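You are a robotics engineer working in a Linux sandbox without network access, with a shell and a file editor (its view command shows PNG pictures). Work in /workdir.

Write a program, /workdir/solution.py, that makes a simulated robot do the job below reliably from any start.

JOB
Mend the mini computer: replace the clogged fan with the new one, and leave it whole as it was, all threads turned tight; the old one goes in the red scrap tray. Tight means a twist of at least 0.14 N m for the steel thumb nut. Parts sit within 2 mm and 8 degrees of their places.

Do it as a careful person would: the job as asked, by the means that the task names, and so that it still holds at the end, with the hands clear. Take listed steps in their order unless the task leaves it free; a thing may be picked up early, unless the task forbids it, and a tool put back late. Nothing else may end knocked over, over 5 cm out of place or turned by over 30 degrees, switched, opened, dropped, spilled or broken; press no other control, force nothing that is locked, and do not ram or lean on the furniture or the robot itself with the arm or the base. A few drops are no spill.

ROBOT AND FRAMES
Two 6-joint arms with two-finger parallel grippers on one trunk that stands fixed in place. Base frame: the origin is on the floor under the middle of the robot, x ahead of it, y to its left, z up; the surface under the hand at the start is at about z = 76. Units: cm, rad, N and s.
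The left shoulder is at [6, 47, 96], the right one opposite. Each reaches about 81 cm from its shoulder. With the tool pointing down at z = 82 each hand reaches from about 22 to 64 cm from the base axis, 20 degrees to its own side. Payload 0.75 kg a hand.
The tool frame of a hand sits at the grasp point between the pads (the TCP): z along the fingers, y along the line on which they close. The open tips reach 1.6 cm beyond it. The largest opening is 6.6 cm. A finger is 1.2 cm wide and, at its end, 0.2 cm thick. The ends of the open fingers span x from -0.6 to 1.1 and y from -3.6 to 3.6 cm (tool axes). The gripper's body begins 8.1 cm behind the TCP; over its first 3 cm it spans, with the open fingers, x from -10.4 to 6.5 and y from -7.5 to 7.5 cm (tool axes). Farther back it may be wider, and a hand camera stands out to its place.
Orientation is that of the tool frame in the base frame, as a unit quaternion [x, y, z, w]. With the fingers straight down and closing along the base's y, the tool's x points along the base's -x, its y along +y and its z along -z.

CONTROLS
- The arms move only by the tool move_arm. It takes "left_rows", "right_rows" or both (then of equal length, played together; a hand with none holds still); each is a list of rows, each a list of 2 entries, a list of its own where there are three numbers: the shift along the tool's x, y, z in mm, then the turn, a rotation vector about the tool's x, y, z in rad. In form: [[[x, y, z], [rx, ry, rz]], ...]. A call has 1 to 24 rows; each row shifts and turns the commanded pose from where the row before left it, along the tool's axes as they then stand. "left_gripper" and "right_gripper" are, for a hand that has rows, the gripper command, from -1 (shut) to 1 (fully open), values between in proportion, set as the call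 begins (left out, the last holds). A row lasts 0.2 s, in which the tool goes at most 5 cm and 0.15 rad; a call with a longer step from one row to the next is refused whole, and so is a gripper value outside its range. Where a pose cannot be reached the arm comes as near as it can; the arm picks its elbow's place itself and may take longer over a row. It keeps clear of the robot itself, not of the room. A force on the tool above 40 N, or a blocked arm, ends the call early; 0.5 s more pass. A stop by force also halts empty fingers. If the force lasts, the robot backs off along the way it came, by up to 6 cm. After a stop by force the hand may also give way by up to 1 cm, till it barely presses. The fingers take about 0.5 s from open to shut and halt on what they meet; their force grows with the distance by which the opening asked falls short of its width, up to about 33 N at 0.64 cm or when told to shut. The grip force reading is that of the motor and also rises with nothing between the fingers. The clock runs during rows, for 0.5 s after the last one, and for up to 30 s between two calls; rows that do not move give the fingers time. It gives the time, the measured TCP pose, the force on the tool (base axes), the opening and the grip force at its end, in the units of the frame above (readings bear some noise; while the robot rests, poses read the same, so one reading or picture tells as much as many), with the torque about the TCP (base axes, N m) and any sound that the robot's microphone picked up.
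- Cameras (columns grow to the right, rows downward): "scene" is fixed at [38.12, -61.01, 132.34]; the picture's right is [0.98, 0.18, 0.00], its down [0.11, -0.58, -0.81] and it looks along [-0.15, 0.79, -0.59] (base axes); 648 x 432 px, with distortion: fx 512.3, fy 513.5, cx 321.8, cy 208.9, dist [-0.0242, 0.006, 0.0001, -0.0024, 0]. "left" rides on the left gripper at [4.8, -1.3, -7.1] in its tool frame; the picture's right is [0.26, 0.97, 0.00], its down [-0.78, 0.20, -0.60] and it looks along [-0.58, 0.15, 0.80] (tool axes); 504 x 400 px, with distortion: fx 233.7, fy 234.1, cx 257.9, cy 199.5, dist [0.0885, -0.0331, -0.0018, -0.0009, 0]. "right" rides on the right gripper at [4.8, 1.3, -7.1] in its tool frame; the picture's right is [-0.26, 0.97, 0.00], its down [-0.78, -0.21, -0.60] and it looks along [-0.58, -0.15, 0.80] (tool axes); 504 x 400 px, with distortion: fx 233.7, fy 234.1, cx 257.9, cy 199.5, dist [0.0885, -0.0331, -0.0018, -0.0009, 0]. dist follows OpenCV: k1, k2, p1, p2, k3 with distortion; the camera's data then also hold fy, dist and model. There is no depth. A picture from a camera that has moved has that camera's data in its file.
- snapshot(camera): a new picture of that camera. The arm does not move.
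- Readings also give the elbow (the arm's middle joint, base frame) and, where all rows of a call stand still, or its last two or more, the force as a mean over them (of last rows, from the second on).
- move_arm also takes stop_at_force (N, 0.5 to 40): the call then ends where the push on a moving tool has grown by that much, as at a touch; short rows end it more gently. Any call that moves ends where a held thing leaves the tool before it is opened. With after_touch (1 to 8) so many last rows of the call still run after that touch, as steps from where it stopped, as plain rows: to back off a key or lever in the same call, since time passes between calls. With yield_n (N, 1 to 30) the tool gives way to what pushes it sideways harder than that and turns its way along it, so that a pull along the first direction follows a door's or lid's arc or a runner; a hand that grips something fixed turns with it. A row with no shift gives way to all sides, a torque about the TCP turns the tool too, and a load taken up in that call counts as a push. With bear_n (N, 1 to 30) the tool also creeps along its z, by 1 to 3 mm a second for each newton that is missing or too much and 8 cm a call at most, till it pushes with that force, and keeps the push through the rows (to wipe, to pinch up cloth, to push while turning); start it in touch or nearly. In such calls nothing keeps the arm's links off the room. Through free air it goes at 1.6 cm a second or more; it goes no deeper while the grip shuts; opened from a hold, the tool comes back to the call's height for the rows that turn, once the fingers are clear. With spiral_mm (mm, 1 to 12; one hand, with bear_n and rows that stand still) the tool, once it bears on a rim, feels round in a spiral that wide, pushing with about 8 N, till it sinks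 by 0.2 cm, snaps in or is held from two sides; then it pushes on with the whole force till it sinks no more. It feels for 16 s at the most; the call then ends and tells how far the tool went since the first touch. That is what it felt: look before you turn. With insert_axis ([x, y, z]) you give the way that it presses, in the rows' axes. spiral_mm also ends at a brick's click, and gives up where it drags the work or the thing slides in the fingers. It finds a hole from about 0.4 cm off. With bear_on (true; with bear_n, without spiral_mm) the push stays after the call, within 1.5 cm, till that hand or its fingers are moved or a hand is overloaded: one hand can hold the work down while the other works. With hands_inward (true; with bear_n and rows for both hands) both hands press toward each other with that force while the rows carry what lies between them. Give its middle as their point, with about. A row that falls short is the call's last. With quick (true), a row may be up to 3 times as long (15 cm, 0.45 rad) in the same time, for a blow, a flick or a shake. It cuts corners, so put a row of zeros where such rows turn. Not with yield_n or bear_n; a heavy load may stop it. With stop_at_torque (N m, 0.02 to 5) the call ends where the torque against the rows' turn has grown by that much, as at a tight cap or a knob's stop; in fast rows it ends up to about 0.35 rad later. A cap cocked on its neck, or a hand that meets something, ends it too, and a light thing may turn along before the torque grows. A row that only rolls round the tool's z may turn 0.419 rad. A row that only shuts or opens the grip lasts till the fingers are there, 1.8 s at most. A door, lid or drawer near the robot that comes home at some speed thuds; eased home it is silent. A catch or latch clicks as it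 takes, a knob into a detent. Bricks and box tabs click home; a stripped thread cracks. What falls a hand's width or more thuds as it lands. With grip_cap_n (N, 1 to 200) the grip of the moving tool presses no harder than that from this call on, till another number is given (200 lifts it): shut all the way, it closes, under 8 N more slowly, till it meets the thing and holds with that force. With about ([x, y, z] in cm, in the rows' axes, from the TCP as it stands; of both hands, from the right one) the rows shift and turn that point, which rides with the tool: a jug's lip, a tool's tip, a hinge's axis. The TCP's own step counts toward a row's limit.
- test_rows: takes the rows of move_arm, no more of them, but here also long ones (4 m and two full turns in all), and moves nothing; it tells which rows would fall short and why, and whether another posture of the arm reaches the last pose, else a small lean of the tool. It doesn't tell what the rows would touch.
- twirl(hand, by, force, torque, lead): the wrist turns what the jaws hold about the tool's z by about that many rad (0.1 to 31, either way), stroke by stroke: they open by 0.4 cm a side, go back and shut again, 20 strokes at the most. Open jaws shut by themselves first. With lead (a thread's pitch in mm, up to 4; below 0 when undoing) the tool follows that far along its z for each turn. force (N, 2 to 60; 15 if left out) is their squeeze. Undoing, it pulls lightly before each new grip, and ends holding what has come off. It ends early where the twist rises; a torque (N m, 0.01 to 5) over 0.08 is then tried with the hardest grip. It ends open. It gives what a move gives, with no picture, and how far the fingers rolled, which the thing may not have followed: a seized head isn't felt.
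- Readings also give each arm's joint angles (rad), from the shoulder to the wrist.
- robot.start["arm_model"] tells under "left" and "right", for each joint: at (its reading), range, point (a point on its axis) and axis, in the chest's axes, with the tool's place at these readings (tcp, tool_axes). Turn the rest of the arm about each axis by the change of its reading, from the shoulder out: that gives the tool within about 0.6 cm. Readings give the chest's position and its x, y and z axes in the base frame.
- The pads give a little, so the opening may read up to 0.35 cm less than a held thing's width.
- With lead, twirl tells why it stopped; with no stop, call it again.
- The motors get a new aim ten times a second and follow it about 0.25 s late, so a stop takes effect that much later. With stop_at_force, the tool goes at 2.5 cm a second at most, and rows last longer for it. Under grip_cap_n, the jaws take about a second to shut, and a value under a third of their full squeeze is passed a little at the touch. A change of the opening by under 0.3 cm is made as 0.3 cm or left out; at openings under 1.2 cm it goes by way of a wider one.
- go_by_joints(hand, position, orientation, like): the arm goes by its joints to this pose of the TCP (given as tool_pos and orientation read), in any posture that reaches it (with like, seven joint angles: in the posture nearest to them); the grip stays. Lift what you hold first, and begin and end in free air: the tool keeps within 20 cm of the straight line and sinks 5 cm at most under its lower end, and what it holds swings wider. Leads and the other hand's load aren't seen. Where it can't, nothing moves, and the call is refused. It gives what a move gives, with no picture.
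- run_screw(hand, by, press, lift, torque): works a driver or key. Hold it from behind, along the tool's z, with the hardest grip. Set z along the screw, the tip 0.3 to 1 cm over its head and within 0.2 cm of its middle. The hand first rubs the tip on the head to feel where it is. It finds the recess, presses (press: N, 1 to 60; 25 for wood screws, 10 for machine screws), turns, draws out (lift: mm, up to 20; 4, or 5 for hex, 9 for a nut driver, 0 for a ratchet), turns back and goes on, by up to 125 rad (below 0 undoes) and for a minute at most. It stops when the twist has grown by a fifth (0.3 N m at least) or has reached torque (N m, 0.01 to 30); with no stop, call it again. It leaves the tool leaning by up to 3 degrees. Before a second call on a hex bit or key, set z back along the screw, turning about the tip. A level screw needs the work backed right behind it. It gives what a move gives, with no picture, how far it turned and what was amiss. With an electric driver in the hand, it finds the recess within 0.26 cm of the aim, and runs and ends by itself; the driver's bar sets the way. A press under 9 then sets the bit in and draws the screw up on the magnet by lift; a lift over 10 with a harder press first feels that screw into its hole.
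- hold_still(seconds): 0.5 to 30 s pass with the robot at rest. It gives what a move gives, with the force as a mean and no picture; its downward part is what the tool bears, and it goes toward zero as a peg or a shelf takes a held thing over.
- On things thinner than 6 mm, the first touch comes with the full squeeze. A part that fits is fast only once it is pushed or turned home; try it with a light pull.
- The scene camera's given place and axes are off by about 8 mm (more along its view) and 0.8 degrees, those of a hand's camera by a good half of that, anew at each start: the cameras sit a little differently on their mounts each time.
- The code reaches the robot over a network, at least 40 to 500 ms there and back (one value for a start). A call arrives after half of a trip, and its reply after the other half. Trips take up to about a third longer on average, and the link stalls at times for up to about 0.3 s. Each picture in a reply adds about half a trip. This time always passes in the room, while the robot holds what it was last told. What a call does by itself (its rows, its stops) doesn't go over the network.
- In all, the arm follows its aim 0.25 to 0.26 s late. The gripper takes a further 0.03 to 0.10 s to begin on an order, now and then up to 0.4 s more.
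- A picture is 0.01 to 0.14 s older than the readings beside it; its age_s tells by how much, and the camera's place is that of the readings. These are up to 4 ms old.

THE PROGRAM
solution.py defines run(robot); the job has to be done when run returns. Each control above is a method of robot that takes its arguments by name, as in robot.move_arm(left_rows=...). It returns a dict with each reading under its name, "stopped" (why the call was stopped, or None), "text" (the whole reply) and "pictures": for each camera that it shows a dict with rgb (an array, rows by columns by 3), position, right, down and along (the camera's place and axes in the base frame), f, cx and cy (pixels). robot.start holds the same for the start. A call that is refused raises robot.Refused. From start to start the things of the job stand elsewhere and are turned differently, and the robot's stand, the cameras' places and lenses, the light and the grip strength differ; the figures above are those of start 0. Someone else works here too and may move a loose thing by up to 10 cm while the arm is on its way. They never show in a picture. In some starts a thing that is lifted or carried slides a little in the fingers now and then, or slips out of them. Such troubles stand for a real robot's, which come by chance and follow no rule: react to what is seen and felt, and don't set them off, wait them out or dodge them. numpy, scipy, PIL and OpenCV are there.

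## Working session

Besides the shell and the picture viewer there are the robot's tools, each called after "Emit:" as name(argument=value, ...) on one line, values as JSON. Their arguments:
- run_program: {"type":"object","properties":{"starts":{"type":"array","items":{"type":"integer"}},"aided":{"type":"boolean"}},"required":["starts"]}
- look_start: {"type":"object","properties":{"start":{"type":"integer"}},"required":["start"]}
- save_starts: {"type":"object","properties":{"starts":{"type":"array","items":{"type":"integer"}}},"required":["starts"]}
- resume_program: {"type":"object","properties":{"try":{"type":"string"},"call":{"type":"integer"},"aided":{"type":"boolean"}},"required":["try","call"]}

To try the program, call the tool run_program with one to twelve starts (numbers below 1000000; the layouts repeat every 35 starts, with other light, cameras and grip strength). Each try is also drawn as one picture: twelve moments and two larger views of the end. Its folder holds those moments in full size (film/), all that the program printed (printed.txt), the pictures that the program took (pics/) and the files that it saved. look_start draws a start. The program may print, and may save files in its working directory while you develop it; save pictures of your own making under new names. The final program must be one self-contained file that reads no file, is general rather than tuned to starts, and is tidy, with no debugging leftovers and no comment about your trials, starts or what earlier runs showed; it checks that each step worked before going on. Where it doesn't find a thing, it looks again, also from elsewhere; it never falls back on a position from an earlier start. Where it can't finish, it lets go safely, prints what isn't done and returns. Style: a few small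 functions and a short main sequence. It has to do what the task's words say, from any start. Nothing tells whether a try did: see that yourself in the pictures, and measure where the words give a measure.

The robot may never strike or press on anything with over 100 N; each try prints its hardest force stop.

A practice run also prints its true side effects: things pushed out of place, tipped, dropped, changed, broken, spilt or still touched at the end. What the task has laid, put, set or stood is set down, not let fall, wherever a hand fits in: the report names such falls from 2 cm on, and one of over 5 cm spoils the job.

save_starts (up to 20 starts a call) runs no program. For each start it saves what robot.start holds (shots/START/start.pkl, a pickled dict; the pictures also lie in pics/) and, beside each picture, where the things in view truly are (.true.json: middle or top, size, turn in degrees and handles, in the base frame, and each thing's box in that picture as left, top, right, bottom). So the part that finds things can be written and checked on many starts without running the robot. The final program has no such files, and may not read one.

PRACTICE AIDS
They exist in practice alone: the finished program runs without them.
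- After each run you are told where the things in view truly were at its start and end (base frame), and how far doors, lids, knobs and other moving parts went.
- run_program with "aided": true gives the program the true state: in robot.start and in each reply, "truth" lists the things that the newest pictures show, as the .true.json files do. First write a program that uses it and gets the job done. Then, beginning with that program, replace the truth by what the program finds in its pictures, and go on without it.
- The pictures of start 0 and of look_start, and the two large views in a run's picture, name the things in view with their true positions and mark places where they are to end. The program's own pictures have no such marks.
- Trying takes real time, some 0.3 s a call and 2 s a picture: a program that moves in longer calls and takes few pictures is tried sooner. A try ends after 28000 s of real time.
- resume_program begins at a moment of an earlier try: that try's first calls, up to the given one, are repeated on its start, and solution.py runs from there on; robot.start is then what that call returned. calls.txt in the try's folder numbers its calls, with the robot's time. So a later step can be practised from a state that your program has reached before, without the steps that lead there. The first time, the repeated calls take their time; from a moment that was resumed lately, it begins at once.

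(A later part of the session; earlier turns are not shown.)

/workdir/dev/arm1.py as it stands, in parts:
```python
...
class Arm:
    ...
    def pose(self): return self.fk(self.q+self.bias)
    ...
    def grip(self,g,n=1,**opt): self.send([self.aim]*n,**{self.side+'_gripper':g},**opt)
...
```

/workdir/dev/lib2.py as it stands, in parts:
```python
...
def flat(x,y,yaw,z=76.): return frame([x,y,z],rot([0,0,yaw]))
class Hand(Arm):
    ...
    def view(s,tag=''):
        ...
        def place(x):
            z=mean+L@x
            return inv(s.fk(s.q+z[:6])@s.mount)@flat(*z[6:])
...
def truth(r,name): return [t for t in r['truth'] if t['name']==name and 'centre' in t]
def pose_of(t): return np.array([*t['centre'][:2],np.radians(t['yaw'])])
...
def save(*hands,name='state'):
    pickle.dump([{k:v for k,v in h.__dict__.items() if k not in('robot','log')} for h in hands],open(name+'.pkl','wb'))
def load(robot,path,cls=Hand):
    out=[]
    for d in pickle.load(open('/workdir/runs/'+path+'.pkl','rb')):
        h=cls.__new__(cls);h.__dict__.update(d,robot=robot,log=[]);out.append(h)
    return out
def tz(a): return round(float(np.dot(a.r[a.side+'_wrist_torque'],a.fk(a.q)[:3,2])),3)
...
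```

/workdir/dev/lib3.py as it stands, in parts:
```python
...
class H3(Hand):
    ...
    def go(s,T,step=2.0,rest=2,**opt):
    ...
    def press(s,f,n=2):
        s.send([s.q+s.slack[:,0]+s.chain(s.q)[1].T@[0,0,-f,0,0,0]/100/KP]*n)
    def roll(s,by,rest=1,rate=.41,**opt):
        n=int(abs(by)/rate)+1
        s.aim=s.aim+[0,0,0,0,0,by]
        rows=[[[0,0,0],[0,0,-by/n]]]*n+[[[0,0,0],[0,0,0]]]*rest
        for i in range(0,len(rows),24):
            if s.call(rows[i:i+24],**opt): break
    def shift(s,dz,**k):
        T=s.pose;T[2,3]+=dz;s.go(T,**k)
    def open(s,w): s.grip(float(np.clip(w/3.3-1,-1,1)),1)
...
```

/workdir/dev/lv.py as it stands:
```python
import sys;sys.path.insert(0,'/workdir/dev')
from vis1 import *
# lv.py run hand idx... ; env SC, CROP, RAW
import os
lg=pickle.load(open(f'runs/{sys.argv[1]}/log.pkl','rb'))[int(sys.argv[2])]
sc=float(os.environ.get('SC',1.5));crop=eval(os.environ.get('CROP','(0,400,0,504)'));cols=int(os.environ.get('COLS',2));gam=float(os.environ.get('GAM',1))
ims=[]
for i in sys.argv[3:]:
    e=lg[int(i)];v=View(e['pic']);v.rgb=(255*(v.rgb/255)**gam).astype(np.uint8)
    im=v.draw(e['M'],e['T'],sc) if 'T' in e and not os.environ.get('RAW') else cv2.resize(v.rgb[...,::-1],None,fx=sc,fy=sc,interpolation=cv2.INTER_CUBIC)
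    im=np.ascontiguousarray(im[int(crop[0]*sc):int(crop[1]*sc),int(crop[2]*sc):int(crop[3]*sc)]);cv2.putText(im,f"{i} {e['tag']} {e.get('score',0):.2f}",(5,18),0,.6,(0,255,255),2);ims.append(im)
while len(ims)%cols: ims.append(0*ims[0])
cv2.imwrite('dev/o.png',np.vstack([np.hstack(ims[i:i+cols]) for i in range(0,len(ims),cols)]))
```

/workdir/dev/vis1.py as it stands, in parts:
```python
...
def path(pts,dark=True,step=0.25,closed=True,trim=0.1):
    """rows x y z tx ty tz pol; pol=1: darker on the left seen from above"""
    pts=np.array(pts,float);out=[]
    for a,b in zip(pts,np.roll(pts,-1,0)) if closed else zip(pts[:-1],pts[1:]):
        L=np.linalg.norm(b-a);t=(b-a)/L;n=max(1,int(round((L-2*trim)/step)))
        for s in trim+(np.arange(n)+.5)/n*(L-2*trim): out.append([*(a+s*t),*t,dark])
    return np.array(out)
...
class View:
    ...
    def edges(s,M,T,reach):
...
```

Emit:
resume_program(try="024_start0", call=376, aided=true)

```text
start 0: the program ran to its end; ended at 638 s after 35 calls; force stops 0; side effects: mc nut1 is still touched; picture: runs/027_start0/film.png
truly, at the start (base frame, cm): mini computer case middle [44.2, 10.8, 78.1], turned -102.0 degrees; vented lid middle [44.2, 10.8, 78.9], turned -102.0 degrees; new fan middle [34.3, 5.3, 76.5], turned 152.0 degrees; steel thumb nut middle [45.2, 15.5, 80.0], turned -102.0 degrees; steel thumb nut middle [43.2, 6.2, 80.0], turned -102.0 degrees; clogged fan middle [44.2, 10.8, 77.9], turned -102.0 degrees; red scrap tray top [39.0, -14.7, 76.4], turned -72.0 degrees; red scrap tray middle [39.0, -14.7, 77.1], turned -72.0 degrees; empty white reel middle [53.5, -9.5, 77.2], turned -70.0 degrees; kitchen scale tare button middle [62.4, -2.5, 77.9], slid to -0.0 (shut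 0.0, open 0.2); mug middle [63.0, -17.0, 80.7], turned -120.0 degrees; top desk drawer middle [48.5, -1.9, 61.8], slid to 0.0 (shut 0.0, open 36.0); soldering iron middle [66.1, 34.4, 79.9], turned -90.0 degrees; kitchen scale middle [71.0, 3.0, 76.9], turned -90.0 degrees
truly, at the end (base frame, cm): mini computer case middle [42.6, 10.1, 78.1], turned -95.0 degrees; vented lid middle [42.7, 10.1, 79.0], turned -95.0 degrees; new fan middle [42.6, 10.1, 77.9], turned 175.0 degrees; steel thumb nut middle [36.6, 21.1, 76.6], turned -177.0 degrees; steel thumb nut middle [42.1, 5.4, 82.0], turned 175.0 degrees; clogged fan middle [51.6, 13.7, 76.5], turned -94.0 degrees; red scrap tray top [39.0, -14.7, 76.4], turned -72.0 degrees; empty white reel middle [53.5, -9.5, 77.2], turned -70.0 degrees; red scrap tray middle [39.0, -14.7, 77.1], turned -72.0 degrees; kitchen scale tare button middle [62.4, -2.5, 77.9], slid to -0.0 (shut 0.0, open 0.2); top desk drawer middle [48.5, -1.9, 61.8], slid to 0.0 (shut 0.0, open 36.0); kitchen scale middle [71.0, 3.0, 76.9], turned -90.0 degrees; mug middle [63.0, -17.0, 80.7], turned -120.0 degrees; soldering iron middle [66.1, 34.4, 79.9], turned -90.0 degrees; soldering iron rest middle [66.0, 36.0, 78.3], turned -90.0 degrees; soldering iron lead middle [77.3, 21.6, 76.6]
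truly, parts that move: kitchen scale tare button slides from 0 (shut) to 2 (open) mm: -0 at the start, -0 to -0 on the way, -0 at the end; top desk drawer slides from 0 (shut) to 360 (open) mm: 0 at the start, 0 to 0 on the way, 0 at the end
in [-0.1  -0.01  1.2 ] yaw 0.0 tilt 1 0 case [42.6, 10.1] F -0.7
down [-0.01  0.1   0.2 ] yaw 0.0 tilt 1 0 case [42.6, 10.1] F -0.7
free [-0.01  0.1   0.1 ] yaw 0.0 tilt 0 0 case [42.6, 10.1] F -0.6
 look look score 0.89 bias [-18.   5. -12.  74. -43.  74.] thing [43.62  9.45 -1.66] rel [ 0.38 -0.11  8.92]
 look nut score 0.77 bias [-15.   1. -10.  76. -41.  74.] thing [37.59 15.48  0.  ] rel [-0.13 -0.27  7.46]
 look nut score 0.79 bias [-14.   0. -10.  75. -41.  74.] thing [37.59 15.49  0.  ] rel [-0.15 -0.02  4.48]
 look nut score 0.74 bias [-14.   0.  -8.  75. -43.  74.] thing [37.61 15.46  0.  ] rel [0.01 0.09 3.  ]
  t 626.1 pose [37.51 15.5  77.97] F [3.3, -3.5, 0.6] T [0.14, 0.09, 0.05] w 1.93 gf 33.1 q [ 0.8   0.6   1.69 -0.08  0.91 -0.55] None
 look grip score 0.67 bias [-14.  -0.  -8.  75. -43.  74.] thing [37.58 15.47  0.  ] rel [-0.06  0.03  1.98]
[-0.05  0.05  1.98]
 look over score 0.79 bias [-18.   5.  -8.  78. -54.  72.] thing [43.62  9.45 -1.66] rel [4.69 0.41 7.91]
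 look over score 0.79 bias [-16.  -2.   3.  74. -62.  75.] thing [43.62  9.44 -1.66] rel [ 4.81 -0.07  7.09]
   true [('mini compute', [42.6, 10.1, 78.1], -95.0, 0), ('vented lid', [42.7, 10.1, 79.0], -95.0, 0), ('steel thumb ', [36.6, 21.1, 76.6], -177.0, 0), ('steel thumb ', [42.1, 5.4, 82.0], 175.0, 0)]
```

```bash
cd /workdir; RAW=1 GAM=.8 COLS=4 SC=1.5 CROP="(0,280,110,410)" python dev/lv.py 027_start0 0 0 1 2 3 4 5 6 7
```

```text
(no output)
```

View /workdir/dev/o.png

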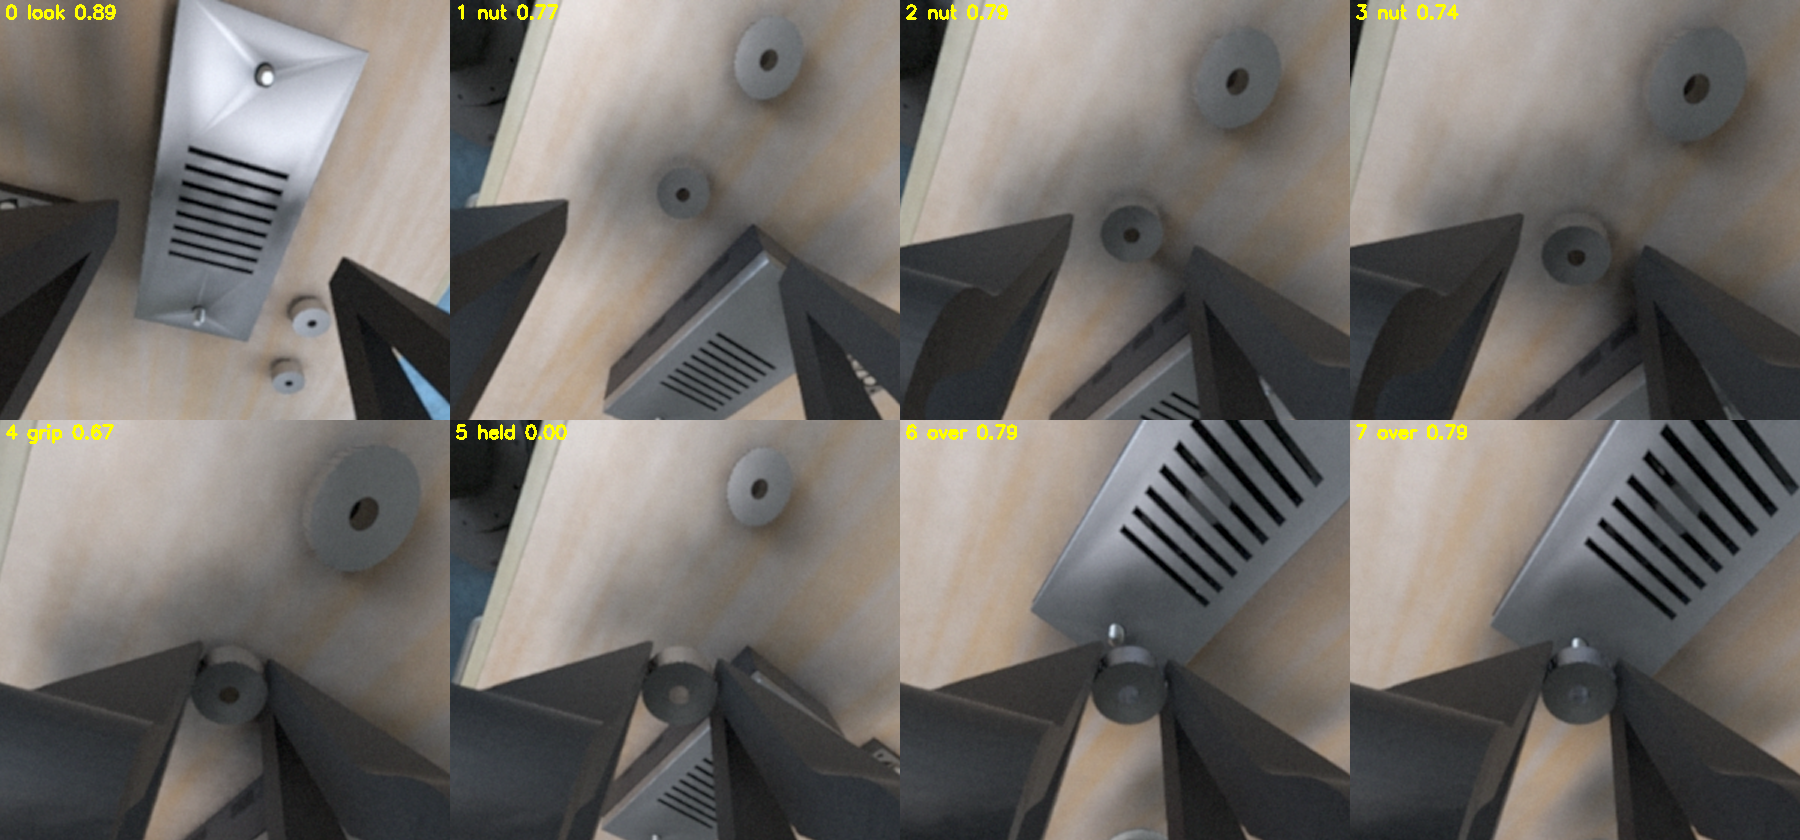

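```bash
cd /workdir; cat > solution.py <<'E'
import sys
sys.path.insert(0,'/workdir/dev')
from lib3 import *
def run(robot):
    L,R=load(robot,'027_start0/state',H3);a=L
    def rel(tag=None):
        r=robot.snapshot(camera='left');c=truth(r,'mini computer case')[0];f=min(truth(r,'steel thumb nut'),key=lambda t:t['centre'][1])
        d=(inv(flat(*pose_of(c),76))@np.r_[f['centre'],1])[:3]-[4.8,0,3.95];y=f['yaw']-c['yaw']
        if tag: print(tag,d,'yaw',y,'tilt',f['tilt'],c['tilt'],'case',c['centre'][:2],'F',a.r['left_ft_force'][2],'z %.2f'%a.pose[2,3],a.width)
        return d,y,np.radians(c['yaw'])
    def servo(off,z):
        d,y,cy=rel();T=a.pose;T[:3,3]+=rot([0,0,cy])@(np.r_[off[:2],z]-d);a.go(T,step=.4)
    try:
        for off in((0,0,0),(.1,0,0),(.2,0,0),(-.15,0,0),(0,.1,0),(0,.2,0),(0,-.15,0),(0,-.3,0)):
            servo(off,1.6);servo(off,1.3);rel(str(off));a.view(str(off))
            a.shift(-.9,step=.2);rel('  down');a.view('down');a.press(8);rel('  8N')
            servo(off,1.6)
        save(L,R)
    finally:
        pickle.dump([L.log,R.log],open('log.pkl','wb'))
E
```

```text
(no output)
```

Emit:
resume_program(try="027_start0", call=411, aided=true)

```text
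start 0: the program ran to its end; ended at 758 s after 104 calls; force stops 0; side effects: mc nut1 is still touched; picture: runs/028_start0/film.png
truly, at the start (base frame, cm): mini computer case middle [44.2, 10.8, 78.1], turned -102.0 degrees; vented lid middle [44.2, 10.8, 78.9], turned -102.0 degrees; new fan middle [34.3, 5.3, 76.5], turned 152.0 degrees; steel thumb nut middle [45.2, 15.5, 80.0], turned -102.0 degrees; steel thumb nut middle [43.2, 6.2, 80.0], turned -102.0 degrees; clogged fan middle [44.2, 10.8, 77.9], turned -102.0 degrees; red scrap tray top [39.0, -14.7, 76.4], turned -72.0 degrees; red scrap tray middle [39.0, -14.7, 77.1], turned -72.0 degrees; empty white reel middle [53.5, -9.5, 77.2], turned -70.0 degrees; kitchen scale tare button middle [62.4, -2.5, 77.9], slid to -0.0 (shut 0.0, open 0.2); mug middle [63.0, -17.0, 80.7], turned -120.0 degrees; top desk drawer middle [48.5, -1.9, 61.8], slid to 0.0 (shut 0.0, open 36.0); soldering iron middle [66.1, 34.4, 79.9], turned -90.0 degrees; kitchen scale middle [71.0, 3.0, 76.9], turned -90.0 degrees
truly, at the end (base frame, cm): mini computer case middle [41.8, 10.5, 78.1], turned -98.0 degrees; vented lid middle [41.8, 10.5, 79.0], turned -99.0 degrees; new fan middle [41.8, 10.5, 77.9], turned 172.0 degrees; steel thumb nut middle [36.6, 21.1, 76.6], turned -177.0 degrees; steel thumb nut middle [41.2, 5.7, 81.7], turned 176.0 degrees; clogged fan middle [51.6, 13.7, 76.5], turned -94.0 degrees; red scrap tray top [39.0, -14.7, 76.4], turned -72.0 degrees; empty white reel middle [53.5, -9.5, 77.2], turned -70.0 degrees; red scrap tray middle [39.0, -14.7, 77.1], turned -72.0 degrees; kitchen scale tare button middle [62.4, -2.5, 77.9], slid to -0.0 (shut 0.0, open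 0.2); top desk drawer middle [48.5, -1.9, 61.8], slid to 0.0 (shut 0.0, open 36.0); kitchen scale middle [71.0, 3.0, 76.9], turned -90.0 degrees; mug middle [63.0, -17.0, 80.7], turned -120.0 degrees; soldering iron middle [66.1, 34.4, 79.9], turned -90.0 degrees; soldering iron rest middle [66.0, 36.0, 78.3], turned -90.0 degrees; soldering iron lead middle [77.3, 21.6, 76.6]
truly, parts that move: kitchen scale tare button slides from 0 (shut) to 2 (open) mm: -0 at the start, -0 to -0 on the way, -0 at the end; top desk drawer slides from 0 (shut) to 360 (open) mm: 0 at the start, 0 to 0 on the way, 0 at the end
(0, 0, 0) [0.01 0.12 1.35] yaw 270.0 tilt 0 0 case [42.6, 10.1] F 1.4 z 82.45 1.93
  down [0.02 0.02 0.55] yaw 270.0 tilt 0 0 case [42.6, 10.1] F -0.9 z 81.58 1.93
  8N [0.02 0.02 0.55] yaw 270.0 tilt 0 0 case [42.6, 10.1] F 7.5 z 81.66 1.93
(0.1, 0, 0) [0.11 0.13 1.45] yaw 270.0 tilt 0 0 case [42.6, 10.1] F -0.7 z 82.47 1.93
  down [0.2  0.24 1.05] yaw 270.0 tilt 0 0 case [42.6, 10.1] F -0.5 z 81.99 1.93
  8N [0.31 0.15 0.95] yaw 270.0 tilt 0 0 case [42.6, 10.1] F 2.5 z 82.08 1.93
(0.2, 0, 0) [0.22 0.04 1.15] yaw 270.0 tilt 1 0 case [42.6, 10.1] F -3.2 z 82.18 1.93
  down [0.31 0.15 0.85] yaw 272.0 tilt 6 0 case [42.6, 10.1] F 4.4 z 81.88 1.93
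  8N [0.41 0.15 0.85] yaw 272.0 tilt 7 0 case [42.6, 10.1] F 10.3 z 81.83 1.93
(-0.15, 0, 0) [-0.07 -0.09  1.25] yaw 272.0 tilt 7 0 case [42.6, 10.1] F -1.8 z 82.22 1.93
  down [0.03 0.   0.55] yaw 273.0 tilt 6 0 case [42.6, 10.1] F 4.3 z 81.67 1.93
  8N [0.03 0.   0.55] yaw 273.0 tilt 5 0 case [42.6, 10.1] F 8.4 z 81.67 1.93
(0, 0.1, 0) [-0.06 -0.11  1.25] yaw 273.0 tilt 5 0 case [42.6, 10.1] F -1.2 z 82.21 1.93
  down [0.03 0.   0.55] yaw 273.0 tilt 0 0 case [42.5, 10.1] F 0.3 z 81.61 1.93
  8N [0.03 0.   0.55] yaw 273.0 tilt 0 0 case [42.5, 10.1] F 10.2 z 81.61 1.93
(0, 0.2, 0) [-0.09  0.18  1.15] yaw 274.0 tilt 2 0 case [42.4, 10.2] F -1.6 z 82.21 1.93
  down [0.13 0.01 0.85] yaw 273.0 tilt 2 0 case [42.4, 10.2] F 7.7 z 81.82 1.93
  8N [ 0.04 -0.09  0.65] yaw 273.0 tilt 2 0 case [42.4, 10.2] F 1.9 z 81.68 1.93
(0, -0.15, 0) [-0.06 -0.11  1.25] yaw 273.0 tilt 1 0 case [42.4, 10.2] F -3.6 z 82.20 1.93
  down [ 0.04 -0.09  0.55] yaw 273.0 tilt 0 0 case [42.4, 10.2] F 0.3 z 81.60 1.93
  8N [ 0.04 -0.09  0.55] yaw 273.0 tilt 0 0 case [42.4, 10.2] F 11.0 z 81.59 1.93
(0, -0.3, 0) [-0.03 -0.32  1.15] yaw 273.0 tilt 2 0 case [42.2, 10.4] F -3.2 z 82.07 1.93
  down [ 0.04 -0.01  0.55] yaw 274.0 tilt 0 0 case [42.1, 10.4] F 3.5 z 81.57 1.93
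  8N [ 0.04 -0.01  0.55] yaw 274.0 tilt 0 0 case [42.1, 10.4] F 2.2 z 81.65 1.93
```

```bash
cd /workdir; cat > solution.py <<'E'
import sys
sys.path.insert(0,'/workdir/dev')
from lib3 import *
def run(robot):
    L,R=load(robot,'027_start0/state',H3);a=L
    def rel(tag=None):
        r=robot.snapshot(camera='left');c=truth(r,'mini computer case')[0];f=min(truth(r,'steel thumb nut'),key=lambda t:t['centre'][1])
        d=(inv(flat(*pose_of(c),76))@np.r_[f['centre'],1])[:3]-[4.8,0,3.95];y=(f['yaw']-c['yaw'])%360
        if tag: print(tag,d,'yaw',y,'tilt',f['tilt'],'case',c['centre'][:2],c['yaw'],'F',a.r['left_ft_force'][2],'tz',tz(a),'p',a.pose[:3,3],'q6 %.2f'%a.q[5],a.width)
        return d,y,np.radians(c['yaw'])
    def servo(off,z):
        d,y,cy=rel();T=a.pose;T[:3,3]+=rot([0,0,cy])@(np.r_[off[:2],z]-d);a.go(T,step=.4)
    try:
        off=(0,0,0)
        servo(off,1.6);servo(off,1.3);a.shift(-.9,step=.2);rel('down')
        a.press(8);a.roll(-2.8-a.aim[5],stop_at_torque=.12);rel('s')
        for k in range(9):
            a.press(0);a.open(3.1);a.roll(2.8-a.aim[5]);a.grip(-1);a.press(8);rel(' regrip')
            a.roll(-5.6,rate=.41 if k<4 else .24,stop_at_torque=.1);rel('s%d'%k)
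            if a.r['stopped']: break
        a.view('end')
        save(L,R)
    finally:
        pickle.dump([L.log,R.log],open('log.pkl','wb'))
E
```

```text
(no output)
```

Emit:
resume_program(try="027_start0", call=411, aided=true)

```text
start 0: the program ran to its end; ended at 763 s after 68 calls; force stops 0; side effects: mc nut1 is still touched; picture: runs/029_start0/film.png
truly, at the start (base frame, cm): mini computer case middle [44.2, 10.8, 78.1], turned -102.0 degrees; vented lid middle [44.2, 10.8, 78.9], turned -102.0 degrees; new fan middle [34.3, 5.3, 76.5], turned 152.0 degrees; steel thumb nut middle [45.2, 15.5, 80.0], turned -102.0 degrees; steel thumb nut middle [43.2, 6.2, 80.0], turned -102.0 degrees; clogged fan middle [44.2, 10.8, 77.9], turned -102.0 degrees; red scrap tray top [39.0, -14.7, 76.4], turned -72.0 degrees; red scrap tray middle [39.0, -14.7, 77.1], turned -72.0 degrees; empty white reel middle [53.5, -9.5, 77.2], turned -70.0 degrees; kitchen scale tare button middle [62.4, -2.5, 77.9], slid to -0.0 (shut 0.0, open 0.2); mug middle [63.0, -17.0, 80.7], turned -120.0 degrees; top desk drawer middle [48.5, -1.9, 61.8], slid to 0.0 (shut 0.0, open 36.0); soldering iron middle [66.1, 34.4, 79.9], turned -90.0 degrees; kitchen scale middle [71.0, 3.0, 76.9], turned -90.0 degrees
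truly, at the end (base frame, cm): mini computer case middle [43.6, 7.0, 78.2], turned -120.0 degrees; vented lid middle [43.7, 7.0, 79.0], turned -120.0 degrees; new fan middle [43.6, 7.0, 77.9], turned 150.0 degrees; steel thumb nut middle [41.2, 2.8, 80.0], turned 112.0 degrees; clogged fan middle [51.6, 13.7, 76.5], turned -94.0 degrees; red scrap tray top [39.0, -14.7, 76.4], turned -72.0 degrees; empty white reel middle [53.5, -9.5, 77.2], turned -70.0 degrees; red scrap tray middle [39.0, -14.7, 77.1], turned -72.0 degrees; top desk drawer middle [48.5, -1.9, 61.8], slid to 0.0 (shut 0.0, open 36.0); kitchen scale tare button middle [62.4, -2.5, 77.9], slid to -0.0 (shut 0.0, open 0.2); mug middle [63.0, -17.0, 80.7], turned -120.0 degrees; kitchen scale middle [71.0, 3.0, 76.9], turned -90.0 degrees; soldering iron middle [66.1, 34.4, 79.9], turned -90.0 degrees; soldering iron lead middle [77.3, 21.6, 76.6]; soldering iron rest middle [66.0, 36.0, 78.3], turned -90.0 degrees; water bottle middle [77.0, -18.0, 86.6], turned -70.0 degrees
truly, parts that move: kitchen scale tare button slides from 0 (shut) to 2 (open) mm: -0 at the start, -0 to -0 on the way, -0 at the end; top desk drawer slides from 0 (shut) to 360 (open) mm: 0 at the start, 0 to 0 on the way, 0 at the end
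down [0.02 0.02 0.55] yaw 270.0 tilt 0 case [42.6, 10.1] -95.0 F -2.8 tz -0.001 p [43.13  4.65 81.49] q6 -0.49 1.93
s [0.02 0.02 0.45] yaw 139.0 tilt 0 case [42.6, 10.1] -95.0 F 11.4 tz -0.053 p [43.16  4.62 81.62] q6 -2.79 1.93
 regrip [0.02 0.02 0.45] yaw 139.0 tilt 0 case [42.6, 10.1] -95.0 F 6.8 tz 0.017 p [43.26  4.57 81.66] q6 2.80 1.89
s0 [0.01 0.04 0.45] yaw 176.0 tilt 0 case [42.5, 10.0] -94.0 F 5.7 tz -0.055 p [43.12  4.45 81.53] q6 -2.80 1.89
 regrip [ 0.02 -0.06  0.45] yaw 176.0 tilt 0 case [42.5, 10.0] -94.0 F 5.4 tz -0.046 p [43.07  4.38 81.61] q6 2.79 1.93
s1 [ 0.   -0.02  0.35] yaw 212.0 tilt 0 case [42.2, 9.8] -91.0 F 5.3 tz -0.032 p [43.09  4.22 81.53] q6 -2.80 1.93
 regrip [ 0.   -0.02  0.35] yaw 212.0 tilt 0 case [42.2, 9.8] -91.0 F 7.0 tz -0.007 p [43.09  4.14 81.53] q6 2.80 1.93
s2 [-0.    0.08  0.25] yaw 255.0 tilt 0 case [41.9, 9.5] -91.0 F 3.3 tz -0.071 p [43.05  3.91 81.53] q6 -2.80 1.89
 regrip [ 0.   -0.1   0.25] yaw 254.0 tilt 0 case [42.0, 9.5] -90.0 F 4.9 tz -0.018 p [42.95  3.77 81.58] q6 2.80 1.89
s3 [ 0.03 -0.08  0.25] yaw 297.0 tilt 0 case [42.1, 9.1] -95.0 F 5.2 tz -0.042 p [42.81  3.48 81.5 ] q6 -2.80 1.89
 regrip [0.01 0.04 0.25] yaw 297.0 tilt 0 case [42.1, 9.1] -94.0 F 6.3 tz -0.015 p [42.84  3.36 81.54] q6 2.80 1.89
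s4 [0.02 0.02 0.15] yaw 339.0 tilt 0 case [42.0, 8.8] -95.0 F 7.0 tz -0.097 p [42.9   3.14 81.42] q6 -2.80 1.85
 regrip [ 0.02 -0.06  0.15] yaw 347.0 tilt 0 case [42.2, 8.9] -94.0 F 4.6 tz -0.034 p [42.88  3.04 81.43] q6 2.79 1.85
s5 [ 0.01 -0.    0.05] yaw 45.0 tilt 0 case [42.0, 8.4] -102.0 F 9.4 tz -0.087 p [42.51  2.69 81.34] q6 -2.81 1.71
 regrip [-0.05 -0.04  0.05] yaw 82.0 tilt 0 case [42.2, 8.1] -98.0 F 9.6 tz -0.043 p [42.5   2.62 81.3 ] q6 2.79 1.89
   !! ['stopped in row 18 (left hand): the torque grew by the amount asked; the commanded pose is now the measured one']
s6 [0.04 0.02 0.05] yaw 231.0 tilt 1 case [43.6, 7.0] -120.0 F 0.1 tz 0.193 p [42.02  2.25 81.21] q6 -1.23 1.89
```

```bash
cd /workdir; cat > dev/t1.py <<'E'
import json,numpy as np,pickle
for s in range(35):
    t=json.load(open(f'shots/{s}/pics/000_scene.true.json'))['things'];st=pickle.load(open(f'shots/{s}/start.pkl','rb'))
    g=lambda n:[x for x in t if x['name']==n and 'centre' in x][0]
    c,f,r=g('mini computer case'),g('new fan'),g('red scrap tray')
    sh=[np.array(st['arm_model'][k]['point'][0])[:2]+st['chest position'][:2] for k in('left','right')]
    d=lambda p:'%2.0f/%2.0f'%tuple(np.linalg.norm(np.array(p[:2])-h) for h in sh)
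    a=np.radians(c['yaw']);u=4.8*np.array([np.cos(a),np.sin(a)]);p=np.array(c['centre'][:2])
    print('%2d case (%2.0f,%3.0f,%4.0f)'%(s,*p,c['yaw']),d(p),'nuts',d(p+u),d(p-u),'fan (%2.0f,%3.0f)'%tuple(f['centre'][:2]),d(f['centre']),'tray (%2.0f,%3.0f)'%tuple(r['centre'][:2]),d(r['centre']), 'L',np.round(st['left_tool_pos']),'R',np.round(st['right_tool_pos']))
print(sh,st['arm_model']['left'])
E
python dev/t1.py
```

```text
 0 case (44, 11,-102) 53/69 nuts 55/65 50/74 fan (34,  5) 50/59 tray (39,-15) 70/46 L [ 36.  22. 107.] R [35. -6. 97.]
 1 case (44, 12, -12) 51/71 nuts 56/73 47/69 fan (43,  3) 58/62 tray (35,-19) 72/40 L [ 34.  25. 104.] R [ 34.  -9. 100.]
 2 case (40, 16, -61) 46/71 nuts 50/69 41/74 fan (44, -2) 62/60 tray (42,-18) 74/46 L [ 38.  23. 102.] R [ 29.  -4. 105.]
 3 case (43,  8, -86) 54/66 nuts 57/62 50/70 fan (30, 10) 44/62 tray (34, -7) 61/49 L [ 30.  19. 110.] R [ 34.  -9. 104.]
 4 case (40, 14, -92) 48/70 nuts 51/66 45/74 fan (32,  1) 53/55 tray (35,-16) 69/43 L [ 37.  29. 103.] R [35. -4. 97.]
 5 case (36,  4,-152) 53/59 nuts 53/55 54/63 fan (45,-10) 69/54 tray (33,-10) 62/46 L [ 32.  14. 104.] R [ 39. -14.  97.]
 6 case (46,  2,-107) 60/64 nuts 63/59 58/68 fan (38, -8) 64/50 tray (36,-20) 74/40 L [ 34.  10. 104.] R [ 31. -17. 108.]
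 7 case (38, -5, -82) 61/53 nuts 66/49 57/56 fan (50, 12) 56/74 tray (52, -3) 68/64 L [ 28.   9. 107.] R [ 37. -19. 102.]
 8 case (43,  6,-116) 56/64 nuts 58/60 54/69 fan (46, -7) 68/57 tray (47,-22) 80/48 L [ 33.  12. 102.] R [ 38. -17.  97.]
 9 case (43, 16, -22) 48/74 nuts 53/74 44/73 fan (35, -0) 56/55 tray (38,-10) 65/49 L [ 42.  37. 103.] R [ 35.  -6. 101.]
10 case (36,  7, -57) 50/61 nuts 55/59 45/64 fan (39,-11) 67/49 tray (52,  6) 62/70 L [ 30.  18. 109.] R [ 27. -11. 107.]
11 case (41,  7,-105) 53/64 nuts 56/60 50/69 fan (30,  7) 47/60 tray (38,-12) 67/47 L [ 37.  19. 101.] R [35. -7. 97.]
12 case (51, 17,-119) 55/78 nuts 55/73 54/83 fan (39,  4) 54/61 tray (42, -5) 63/55 L [ 40.  32. 105.] R [34. -9. 97.]
13 case (40, 13,-133) 48/69 nuts 48/64 48/74 fan (35,  1) 54/56 tray (37,-19) 73/42 L [ 44.  28. 102.] R [34. -8. 97.]
14 case (43, -1, -80) 61/59 nuts 65/56 57/62 fan (38, 12) 47/67 tray (35,-16) 69/43 L [ 32.  16. 109.] R [ 38. -18. 101.]
15 case (35,  5,-151) 51/60 nuts 51/56 52/64 fan (48, -2) 65/62 tray (36,-14) 68/44 L [ 26.  12. 109.] R [ 26. -12. 107.]
16 case (42,  9, -50) 53/67 nuts 58/65 48/68 fan (32, -3) 56/51 tray (35,-19) 72/40 L [ 33.  14. 102.] R [ 33. -13. 100.]
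17 case (46, 14, -73) 52/73 nuts 56/70 48/76 fan (36, 17) 43/71 tray (36, -4) 59/52 L [ 44.  39. 104.] R [35. -3. 97.]
18 case (44, 11, -96) 53/69 nuts 56/65 50/74 fan (35, 12) 46/66 tray (38, -6) 62/52 L [ 31.  18. 108.] R [ 34. -10. 101.]
19 case (40, 12,-144) 49/68 nuts 49/63 50/72 fan (33, -7) 60/49 tray (38,-18) 73/43 L [ 31.  16. 110.] R [ 34. -10.  97.]
20 case (46, 12, -72) 53/72 nuts 57/69 49/75 fan (32,  1) 52/55 tray (35,-13) 66/45 L [ 35.  23. 107.] R [ 34. -10. 102.]
21 case (34,  1, -78) 54/56 nuts 59/52 49/59 fan (34,-10) 64/46 tray (47,  7) 57/68 L [ 27.  11. 107.] R [ 37. -20. 100.]
22 case (34,  8, -93) 48/62 nuts 52/57 45/66 fan (46,  8) 56/68 tray (37, -7) 63/51 L [ 35.  24. 106.] R [ 28.  -8. 106.]
23 case (34, -2,-103) 57/53 nuts 61/49 54/58 fan (38, 12) 48/67 tray (47, -0) 63/62 L [ 32.  15. 106.] R [ 33. -14. 105.]
24 case (36,  6, -97) 51/60 nuts 54/56 47/65 fan (47, -7) 68/57 tray (36,-12) 66/46 L [ 33.  13. 103.] R [ 33. -12. 102.]
25 case (44, 10, -57) 53/68 nuts 58/66 48/70 fan (42, -6) 64/54 tray (30,  7) 47/59 L [ 30.  18. 110.] R [ 34. -11. 101.]
26 case (38, 13,-123) 46/68 nuts 48/63 45/73 fan (42, -6) 64/55 tray (36,-20) 73/40 L [ 35.  27. 101.] R [ 28.  -9. 109.]
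27 case (44, 12,-108) 52/70 nuts 54/66 50/75 fan (43, -5) 64/56 tray (42,-17) 73/47 L [38. 18. 97.] R [ 35.  -7. 103.]
28 case (44, -6,-140) 65/56 nuts 66/51 65/61 fan (50,-17) 78/53 tray (31,-17) 69/39 L [34.  9. 97.] R [ 36. -21. 104.]
29 case (44,  8, -80) 54/67 nuts 58/64 50/70 fan (42, -3) 61/57 tray (43,-12) 70/51 L [ 36.  21. 105.] R [ 38. -17.  97.]
30 case (40, 12,-148) 49/68 nuts 48/64 50/72 fan (41, -6) 64/54 tray (32,-18) 70/38 L [ 31.  17. 108.] R [ 34. -11. 100.]
31 case (44,  7, -63) 55/66 nuts 60/64 51/68 fan (45, -4) 64/58 tray (40,-15) 71/47 L [ 37.  20. 103.] R [ 34.  -9. 102.]
32 case (40,  8, -84) 52/65 nuts 56/61 48/68 fan (38, -5) 61/53 tray (36,-19) 73/41 L [ 32.  16. 109.] R [ 33. -12. 103.]
33 case (44, 11, -55) 52/69 nuts 57/67 47/71 fan (29, 10) 44/61 tray (37,-13) 68/46 L [ 30.  19. 109.] R [ 29.  -4. 104.]
34 case (39,  7,-103) 52/63 nuts 55/59 49/68 fan (29,  1) 51/53 tray (35,-17) 71/42 L [ 35.  23. 104.] R [ 34. -10. 104.]
[array([ 5.99, 47.  ]), array([  5.99, -47.  ])] {'at': [0.69534, 0.07889, 0.0, 1.5502, -0.00035, 1.5235, 0.69412], 'range': [[-3.05433, 3.05433], [-1.81514, 1.22173], [0.0, 0.0], [0.03491, 3.10669], [-3.05433, 3.05433], [-1.8326, 2.19911], [-3.05433, 3.05433]], 'point': [[6.0, 47.0, -4.8], [6.0, 47.0, 0.0], [6.0, 47.0, 0.0], [12.37, 41.68, 29.44], [27.7, 28.89, 28.27], [35.37, 22.5, 27.69], [35.28, 22.57, 17.22]], 'axis': [[0.0, 0.0, -1.0], [0.6406, 0.7678, 0.0], [0.0, 0.0, 0.0], [0.6406, 0.7678, 0.0], [-0.7665, 0.6395, 0.0582], [0.6406, 0.7678, 0.0003], [0.0082, -0.0072, 0.9999]], 'slides': [False, False, False, False, False, False, False], 'tcp': [35.22, 22.64, 7.72], 'tool_axes': [[-1.0, 0.0003, 0.0074], [0.0004, 1.0, 0.0072], [-0.0074, 0.0072, -0.9999]]}
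```

```bash
mkdir -p /workdir/dev/src; cd /workdir/dev/src; cat > a_geom.py <<'E'
"""Replace the clogged fan of a mini computer, with two soft arms guided by their hand cameras.

Lengths are in cm, angles in rad. A pose is a 4 x 4 matrix; a place is (x, y, yaw) on the table.
"""
import itertools

import cv2
import numpy as np
from scipy.spatial.transform import Rotation

TABLE = 76.0
PI = np.pi


class Trouble(Exception):
    """A step did not work."""


# ---------------------------------------------------------------- geometry

def frame(shift=(0, 0, 0), turn=(0, 0, 0)):
    pose = np.eye(4)
    pose[:3, :3], pose[:3, 3] = cv2.Rodrigues(np.array(turn, float))[0], shift
    return pose


def from_axes(origin, *axes):
    return frame(origin, Rotation.from_matrix(np.transpose(axes)).as_rotvec())


def turn_of(pose):
    return Rotation.from_matrix(pose[:3, :3]).as_rotvec()


def on_table(place, height=0.0):
    return frame([place[0], place[1], TABLE + height], [0, 0, place[2]])


def place_of(pose):
    return np.array([pose[0, 3], pose[1, 3], np.arctan2(pose[1, 0], pose[0, 0])])


def raised(pose, by):
    return frame([0, 0, by]) @ pose


def apply(pose, points):
    return np.asarray(points) @ pose[:3, :3].T + pose[:3, 3]


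def steps(start, end, length, angle):
    """Poses on the straight way from start to end, no farther apart than given."""
    shift, turn = end[:3, 3] - start[:3, 3], turn_of(end @ start.T * np.pad(np.ones((3, 3)), (0, 1)))
    count = int(max(norm(shift) / length, norm(turn) / angle)) + 1
    return [frame(start[:3, 3] + share * shift, share * turn) @ frame(turn=turn_of(start))
            for share in np.arange(1, count + 1) / count]


def wrap(angle, period=2 * PI):
    return (angle + period / 2) % period - period / 2


inv, norm = np.linalg.inv, np.linalg.norm


E
python - <<'E'
s=open('a_geom.py').read()
s=s.replace("turn_of(end @ start.T * np.pad(np.ones((3, 3)), (0, 1)))","turn_of(end @ inv(start))")
open('a_geom.py','w').write(s)
E
cat > b_models.py <<'E'
# ---------------------------------------------------------------- edge models
# A row is a point, its tangent (the inside lies to the left), the contrast from outside to inside
# (weights of red, green, blue and of brightness either way) and the side from which the edge shows.

DARK, LIGHT, ANY = (-.33, -.33, -.33, 0), (.33, .33, .33, 0), (0, 0, 0, 1)
GREY, RED, GREEN = (-.7, 0, .7, .7), (1, -.6, -.4, 0), (-1, 1.6, -.6, 0)
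FRONT, BACK = 1, -1


def line(start, end, contrast, side=0, spacing=.3):
    start, way = np.array(start, float), np.subtract(end, start)
    count = max(1, round(norm(way) / spacing))
    return np.array([[*(start + way * (i + 1) / (count + 1)), *(way / norm(way)), *contrast, side] for i in range(count)])


def outline(corners, z, *look, **spacing):
    return np.vstack([line([*a, z], [*b, z], *look, **spacing) for a, b in zip(corners, np.roll(corners, -1, 0))])


def box(half_x, half_y, z, *look, **spacing):
    return outline([(-half_x, -half_y), (half_x, -half_y), (half_x, half_y), (-half_x, half_y)], z, *look, **spacing)


def ring(radius, z, contrast, side=0, count=20):
    return np.array([[radius * np.cos(a), radius * np.sin(a), z, -np.sin(a), np.cos(a), 0, *contrast, side]
                     for a in np.arange(count) * 2 * PI / count])


def moved(edges, shift, yaw=0.0):
    return np.c_[apply(frame(shift, [0, 0, yaw]), edges[:, :3]), apply(frame(turn=[0, 0, yaw]), edges[:, 3:6]), edges[:, 6:]]


STUD, STUD_TOP, RIM, LID_TOP, SEAT = 4.8, 4.3, 2.5, 3.3, 1.4
GUIDE = outline([(2.28, 1.1), (2.28, 2.28), (-2.28, 2.28), (-2.28, 1.1), (-2.08, 1.1), (-2.08, 2.08), (2.08, 2.08), (2.08, 1.1)], 1.7, LIGHT)
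LID_FACE = np.vstack([box(6.1, 2.9, .8, GREY, BACK), box(6.1, 2.9, .8, ANY, FRONT)]
                     + [moved(box(.12, 1.9, .8, DARK, spacing=.5), [x, 0, 0]) for x in np.arange(-2.1, 2.2, .6)])
LID = np.vstack([LID_FACE, box(6.1, 2.9, 0, GREY, FRONT)])
SHUT_CASE = np.vstack([moved(LID_FACE, [0, 0, RIM]), box(6.1, 2.9, 0, GREY, FRONT)])
OPEN_CASE = np.vstack([box(6.1, 2.9, RIM, GREY, BACK), box(6.1, 2.9, RIM, ANY, FRONT), box(6.1, 2.9, 0, GREY, FRONT),
                       box(5.85, 2.65, RIM, DARK), GUIDE, moved(GUIDE, [0, 0, 0], PI)])
CHIP = box(1, 1, SEAT, LIGHT, spacing=.15)
NEW_FAN = np.vstack([box(2, 2, 1, DARK, BACK), box(2, 2, 0, DARK, FRONT), ring(.65, 1, LIGHT)])
OLD_FAN = np.vstack([box(2, 2, 1, GREY, BACK), box(2, 2, 1, ANY, FRONT), box(2, 2, 0, GREY, FRONT), ring(1.85, 1, DARK)])
NUT = np.vstack([ring(1.05, 1.3, GREY, BACK, 32), ring(1.05, 1.3, ANY, FRONT, 32), ring(1.05, 0, GREY, FRONT, 32), ring(.25, 1.3, ANY, 0, 10)])
TRAY = np.vstack([box(4.25, 5, 2.2, RED, BACK, spacing=.5), box(4.25, 5, 0, RED, FRONT, spacing=.5)])


E
cat > c_picture.py <<'E'
# ---------------------------------------------------------------- pictures

class Picture:
    """A picture, scaled so that the wooden top reads about (1, 1, 1), and the matching of edge models in it."""

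    def __init__(self, shot):
        self.shot = shot
        rgb = cv2.GaussianBlur(shot["rgb"].astype(np.float32), (0, 0), .7)
        red, green, blue = rgb.reshape(-1, 3).T
        wood = (red > 1.1 * blue) & (red < 1.4 * green) & (green > .97 * blue) & (green > 50)
        self.image = rgb / (np.median(rgb.reshape(-1, 3)[wood], 0) if wood.sum() > 500 else np.float32([170, 150, 130]))
        self.hidden = np.pad(np.zeros(np.subtract(rgb.shape[:2], 6), np.uint8), 3, constant_values=1)
        self.camera = from_axes(shot["position"], shot["right"], shot["down"], shot["along"])

    def project(self, points):
        """Pixels of points that are given in the camera's frame."""
        k1, k2, p1, p2, k3 = map(float, self.shot["dist"])
        depth = np.maximum(points[..., 2], .5)
        x, y = np.clip(points[..., 0] / depth, -1.6, 1.6), np.clip(points[..., 1] / depth, -1.6, 1.6)
        r = x * x + y * y
        gain = 1 + r * (k1 + r * (k2 + r * k3)) + 2 * (p1 * y + p2 * x)
        return np.stack([self.shot["f"] * (x * gain + p2 * r) + self.shot["cx"],
                         self.shot["fy"] * (y * gain + p1 * r) + self.shot["cy"]], -1)

    @staticmethod
    def read(image, pixels):
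        return cv2.remap(image, pixels.astype(np.float32), None, cv2.INTER_LINEAR, borderMode=cv2.BORDER_REPLICATE)

    def hide(self, points, margin=4):
        """Leave out the hull of these points (camera frame)."""
        hull = cv2.convexHull(np.round(self.project(points)).astype(np.int32))
        cv2.fillConvexPoly(self.hidden, hull, 1)
        cv2.polylines(self.hidden, [hull], True, 1, 2 * margin)

    @staticmethod
    def response(edges, change):
        """How well colour changes (..., edge, rgb) agree with the contrast expected at the edges."""
        weights = edges[:, 6:10].astype(np.float32)
        return np.einsum("...ec,ec->...e", change, weights[:, :3]) + weights[:, 3] * np.abs(change @ np.full(3, 1 / 3, np.float32))

    @staticmethod
    def faces(edges, eyes):
        """Which edges show to cameras at these points of the model's frame."""
        outward = np.cross(edges[:, 3:6], [0, 0, 1])
        return (eyes @ outward.T - (edges[:, :3] * outward).sum(1)) * edges[:, 10] >= 0

    def contrast(self, edges, places, height, width):
        """For many places at once: how well the colours to both sides of the model's edges suit it."""
        view = inv(self.camera)
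        cos, sin, zero = np.cos(places[:, 2]), np.sin(places[:, 2]), 0 * places[:, 2]
        turns = view[:3, :3] @ np.array([[cos, -sin, zero], [sin, cos, zero], [zero, zero, zero + 1]]).transpose(2, 0, 1)
        origins = apply(view, np.c_[places[:, :2], zero + TABLE + height])
        outward = width * np.cross(edges[:, 3:6], [0, 0, 1])
        inner, outer = (self.project(np.float32(points) @ np.float32(turns).transpose(0, 2, 1) + np.float32(origins[:, None]))
                        for points in (edges[:, :3] - outward, edges[:, :3] + outward))
        facing = self.faces(edges, -np.einsum("nij,ni->nj", turns, origins))
        seen = facing & (self.read(self.hidden, inner) + self.read(self.hidden, outer) == 0)
        response = self.response(edges, self.read(self.image, inner) - self.read(self.image, outer))
        return (seen * response / (np.abs(response) + .12)).sum(1) / np.maximum(seen.sum(1), .6 * facing.sum(1) + 1)

    def scan(self, edges, height, middle, span, keep=4):
        """The likeliest distinct places within span (x, y, yaw) of middle, searched from coarse to fine."""
        radius = norm(edges[:, :2], axis=1).max()
        unit = np.array([1, 1, 1 / radius])
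        width = min(.6, radius / 4)
        places = middle + np.array(list(itertools.product(*[width * u * np.arange(-(s // (width * u)), s // (width * u) + 1)
                                                            for s, u in zip(span, unit)])))
        for level in range(3):
            some = edges[::max(1, len(edges) // (50 << level))]
            scores = np.concatenate([self.contrast(some, part, height, width) for part in np.array_split(places, len(places) // 4000 + 1)])
            places, width = places[np.argsort(-scores)], width / 2
            if level < 2:
                around = np.array(list(itertools.product(*[(-1, 0, 1) if s else (0,) for s in span]))) * width * unit
                places = np.unique((places[:150, None] + around).reshape(-1, 3).round(4), axis=0)
        best = []
        while len(places) and len(best) < keep:
            best.append(places[0])
            places = places[norm((places - places[0]) / unit, axis=1) > .45]
        return best

    def find_edges(self, edges, pose, reach):
        """For each edge of a model at a pose (camera frame): its pixel, its normal, the way to the nearest
        suitable edge in the picture, the weight of that find, and whether the edge is in view."""
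        pixels = self.project(apply(pose, edges[:, :3]))
        along = self.project(apply(pose, edges[:, :3] + .01 * edges[:, 3:6])) - pixels
        along /= norm(along, axis=1)[:, None] + 1e-12
        normals = along[:, ::-1] * [-1, 1]
        offsets = np.arange(-reach - 1.5, reach + 1.6, .5)
        profile = sum(self.read(self.image, pixels + k * along + offsets[:, None, None] * normals) for k in (-1, 0, 1)) / 3
        slope = np.maximum(self.response(edges, profile[:-2] - profile[2:]), 0)
        peaks = (slope[1:-1] >= slope[:-2]) & (slope[1:-1] > slope[2:])
        offsets, each = offsets[2:-2], np.arange(len(edges))
        best = np.argmax(peaks * np.sqrt(slope[1:-1]) * np.exp(-.5 * (offsets / (.7 * reach + .5)) ** 2)[:, None], 0)
        before, top, after = (slope[best + k, each] for k in range(3))
        ways = offsets[best] + .25 * np.clip((before - after) / np.minimum(before - 2 * top + after, -1e-9), -1, 1)
        seen = self.faces(edges, inv(pose)[:3, 3]) & (self.read(self.hidden, pixels[None])[0] == 0)
        return pixels, normals, ways, seen * peaks[best, each] * top ** 2 / (top ** 2 + .02 ** 2), seen

    def fit(self, edges, pose_for, start, reach=5):
        """Fit pose_for(x) to the picture, x being of unit variance beforehand. Gives the score, x and its covariance."""
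        x, identity = np.array(start, float), np.eye(len(start))
        for reach in np.geomspace(reach, 1.5, 7):
            pose = pose_for(x)
            pixels, normals, ways, weights, seen = self.find_edges(edges, pose, reach)
            slopes = np.array([((self.project(apply(pose_for(x + 1e-4 * unit), edges[:, :3])) - pixels) * normals).sum(1) * 1e4
                               for unit in identity])
            change = 0 * x
            for _ in range(4):
                trust = weights / (1 + ((ways - change @ slopes) / (.3 * reach)) ** 2) ** 2 / 1.5 ** 2
                information = (slopes * trust) @ slopes.T + identity
                change = np.linalg.solve(information, slopes @ (trust * ways) - x)
            x += change
        hits = weights @ np.exp(-.5 * ((ways - change @ slopes) / .7) ** 2)
        return hits / max(seen.sum(), .4 * self.faces(edges, inv(pose)[:3, 3]).sum() + 1), x, inv(information)


E
cd ..; cat > build.py <<'E'
import glob,sys
open('/workdir/dev/sol.py','w').write(''.join(open(f).read() for f in sorted(glob.glob('/workdir/dev/src/*.py'))))
E
python build.py; cat > t2.py <<'E'
import sys,time,json,pickle;sys.path.insert(0,'/workdir/dev')
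from sol import *
np.set_printoptions(precision=2,suppress=True,linewidth=200)
SD=np.array([1,1,1.5,.02,.02,.1])
for s in map(int,sys.argv[1:]) if len(sys.argv)>1 else range(35):
    st=pickle.load(open(f'/workdir/shots/{s}/start.pkl','rb'));t=json.load(open(f'/workdir/shots/{s}/pics/000_scene.true.json'))['things']
    p=Picture(st['pictures']['scene']);out='%2d'%s
    for n,M,sym in(('mini computer case',SHUT_CASE,PI),('new fan',NEW_FAN,PI/2),('red scrap tray',TRAY,PI)):
        g=[x for x in t if x['name']==n and 'centre' in x][0];t0=time.time()
        c=p.scan(M,0,np.array([43,0,0.]),(24,36,sym/2))
        r=[(p.fit(M,lambda x:inv(p.camera)@on_table(k)@frame((SD*x)[:3],(SD*x)[3:]),np.zeros(6),3)[0],k) for k in c];sc,k=max(r,key=lambda r:r[0])
        out+=' | %.2f %.2f d=%4.1f a=%3.0f %.1fs'%(sc,p.contrast(M,k[None],0,.2)[0],norm(k[:2]-g['centre'][:2]),np.degrees(wrap(k[2]-np.radians(g['yaw']),sym)),time.time()-t0)
    print(out,flush=True)
E
python t2.py 0 3 9 17 23 25
```

```text
 0 | 0.59 0.35 d= 1.1 a= -3 1.6s | 0.88 0.83 d= 0.7 a=  2 0.4s | 0.45 0.48 d= 0.9 a=  1 2.0s
 3 | 0.88 0.53 d= 0.5 a= -2 1.6s | 0.80 0.86 d= 0.5 a= -0 0.4s | 0.47 0.41 d= 0.9 a= -1 1.9s
 9 | 0.87 0.44 d= 0.8 a=  4 1.6s | 0.97 0.83 d= 0.8 a= -1 0.4s | 0.71 0.45 d= 1.5 a= -3 1.9s
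17 | 0.81 0.64 d= 0.8 a= -3 1.5s | 0.82 0.84 d= 0.5 a= -1 0.4s | 0.80 0.55 d= 1.1 a=  1 2.0s
23 | 0.80 0.61 d= 1.7 a=  1 1.6s | 0.83 0.82 d= 1.8 a=  1 0.4s | 0.47 0.53 d= 1.6 a= -0 2.0s
25 | 0.84 0.63 d= 0.6 a= -4 1.7s | 0.88 0.85 d= 0.4 a= -1 0.4s | 0.69 0.53 d= 0.9 a= -1 2.0s
```

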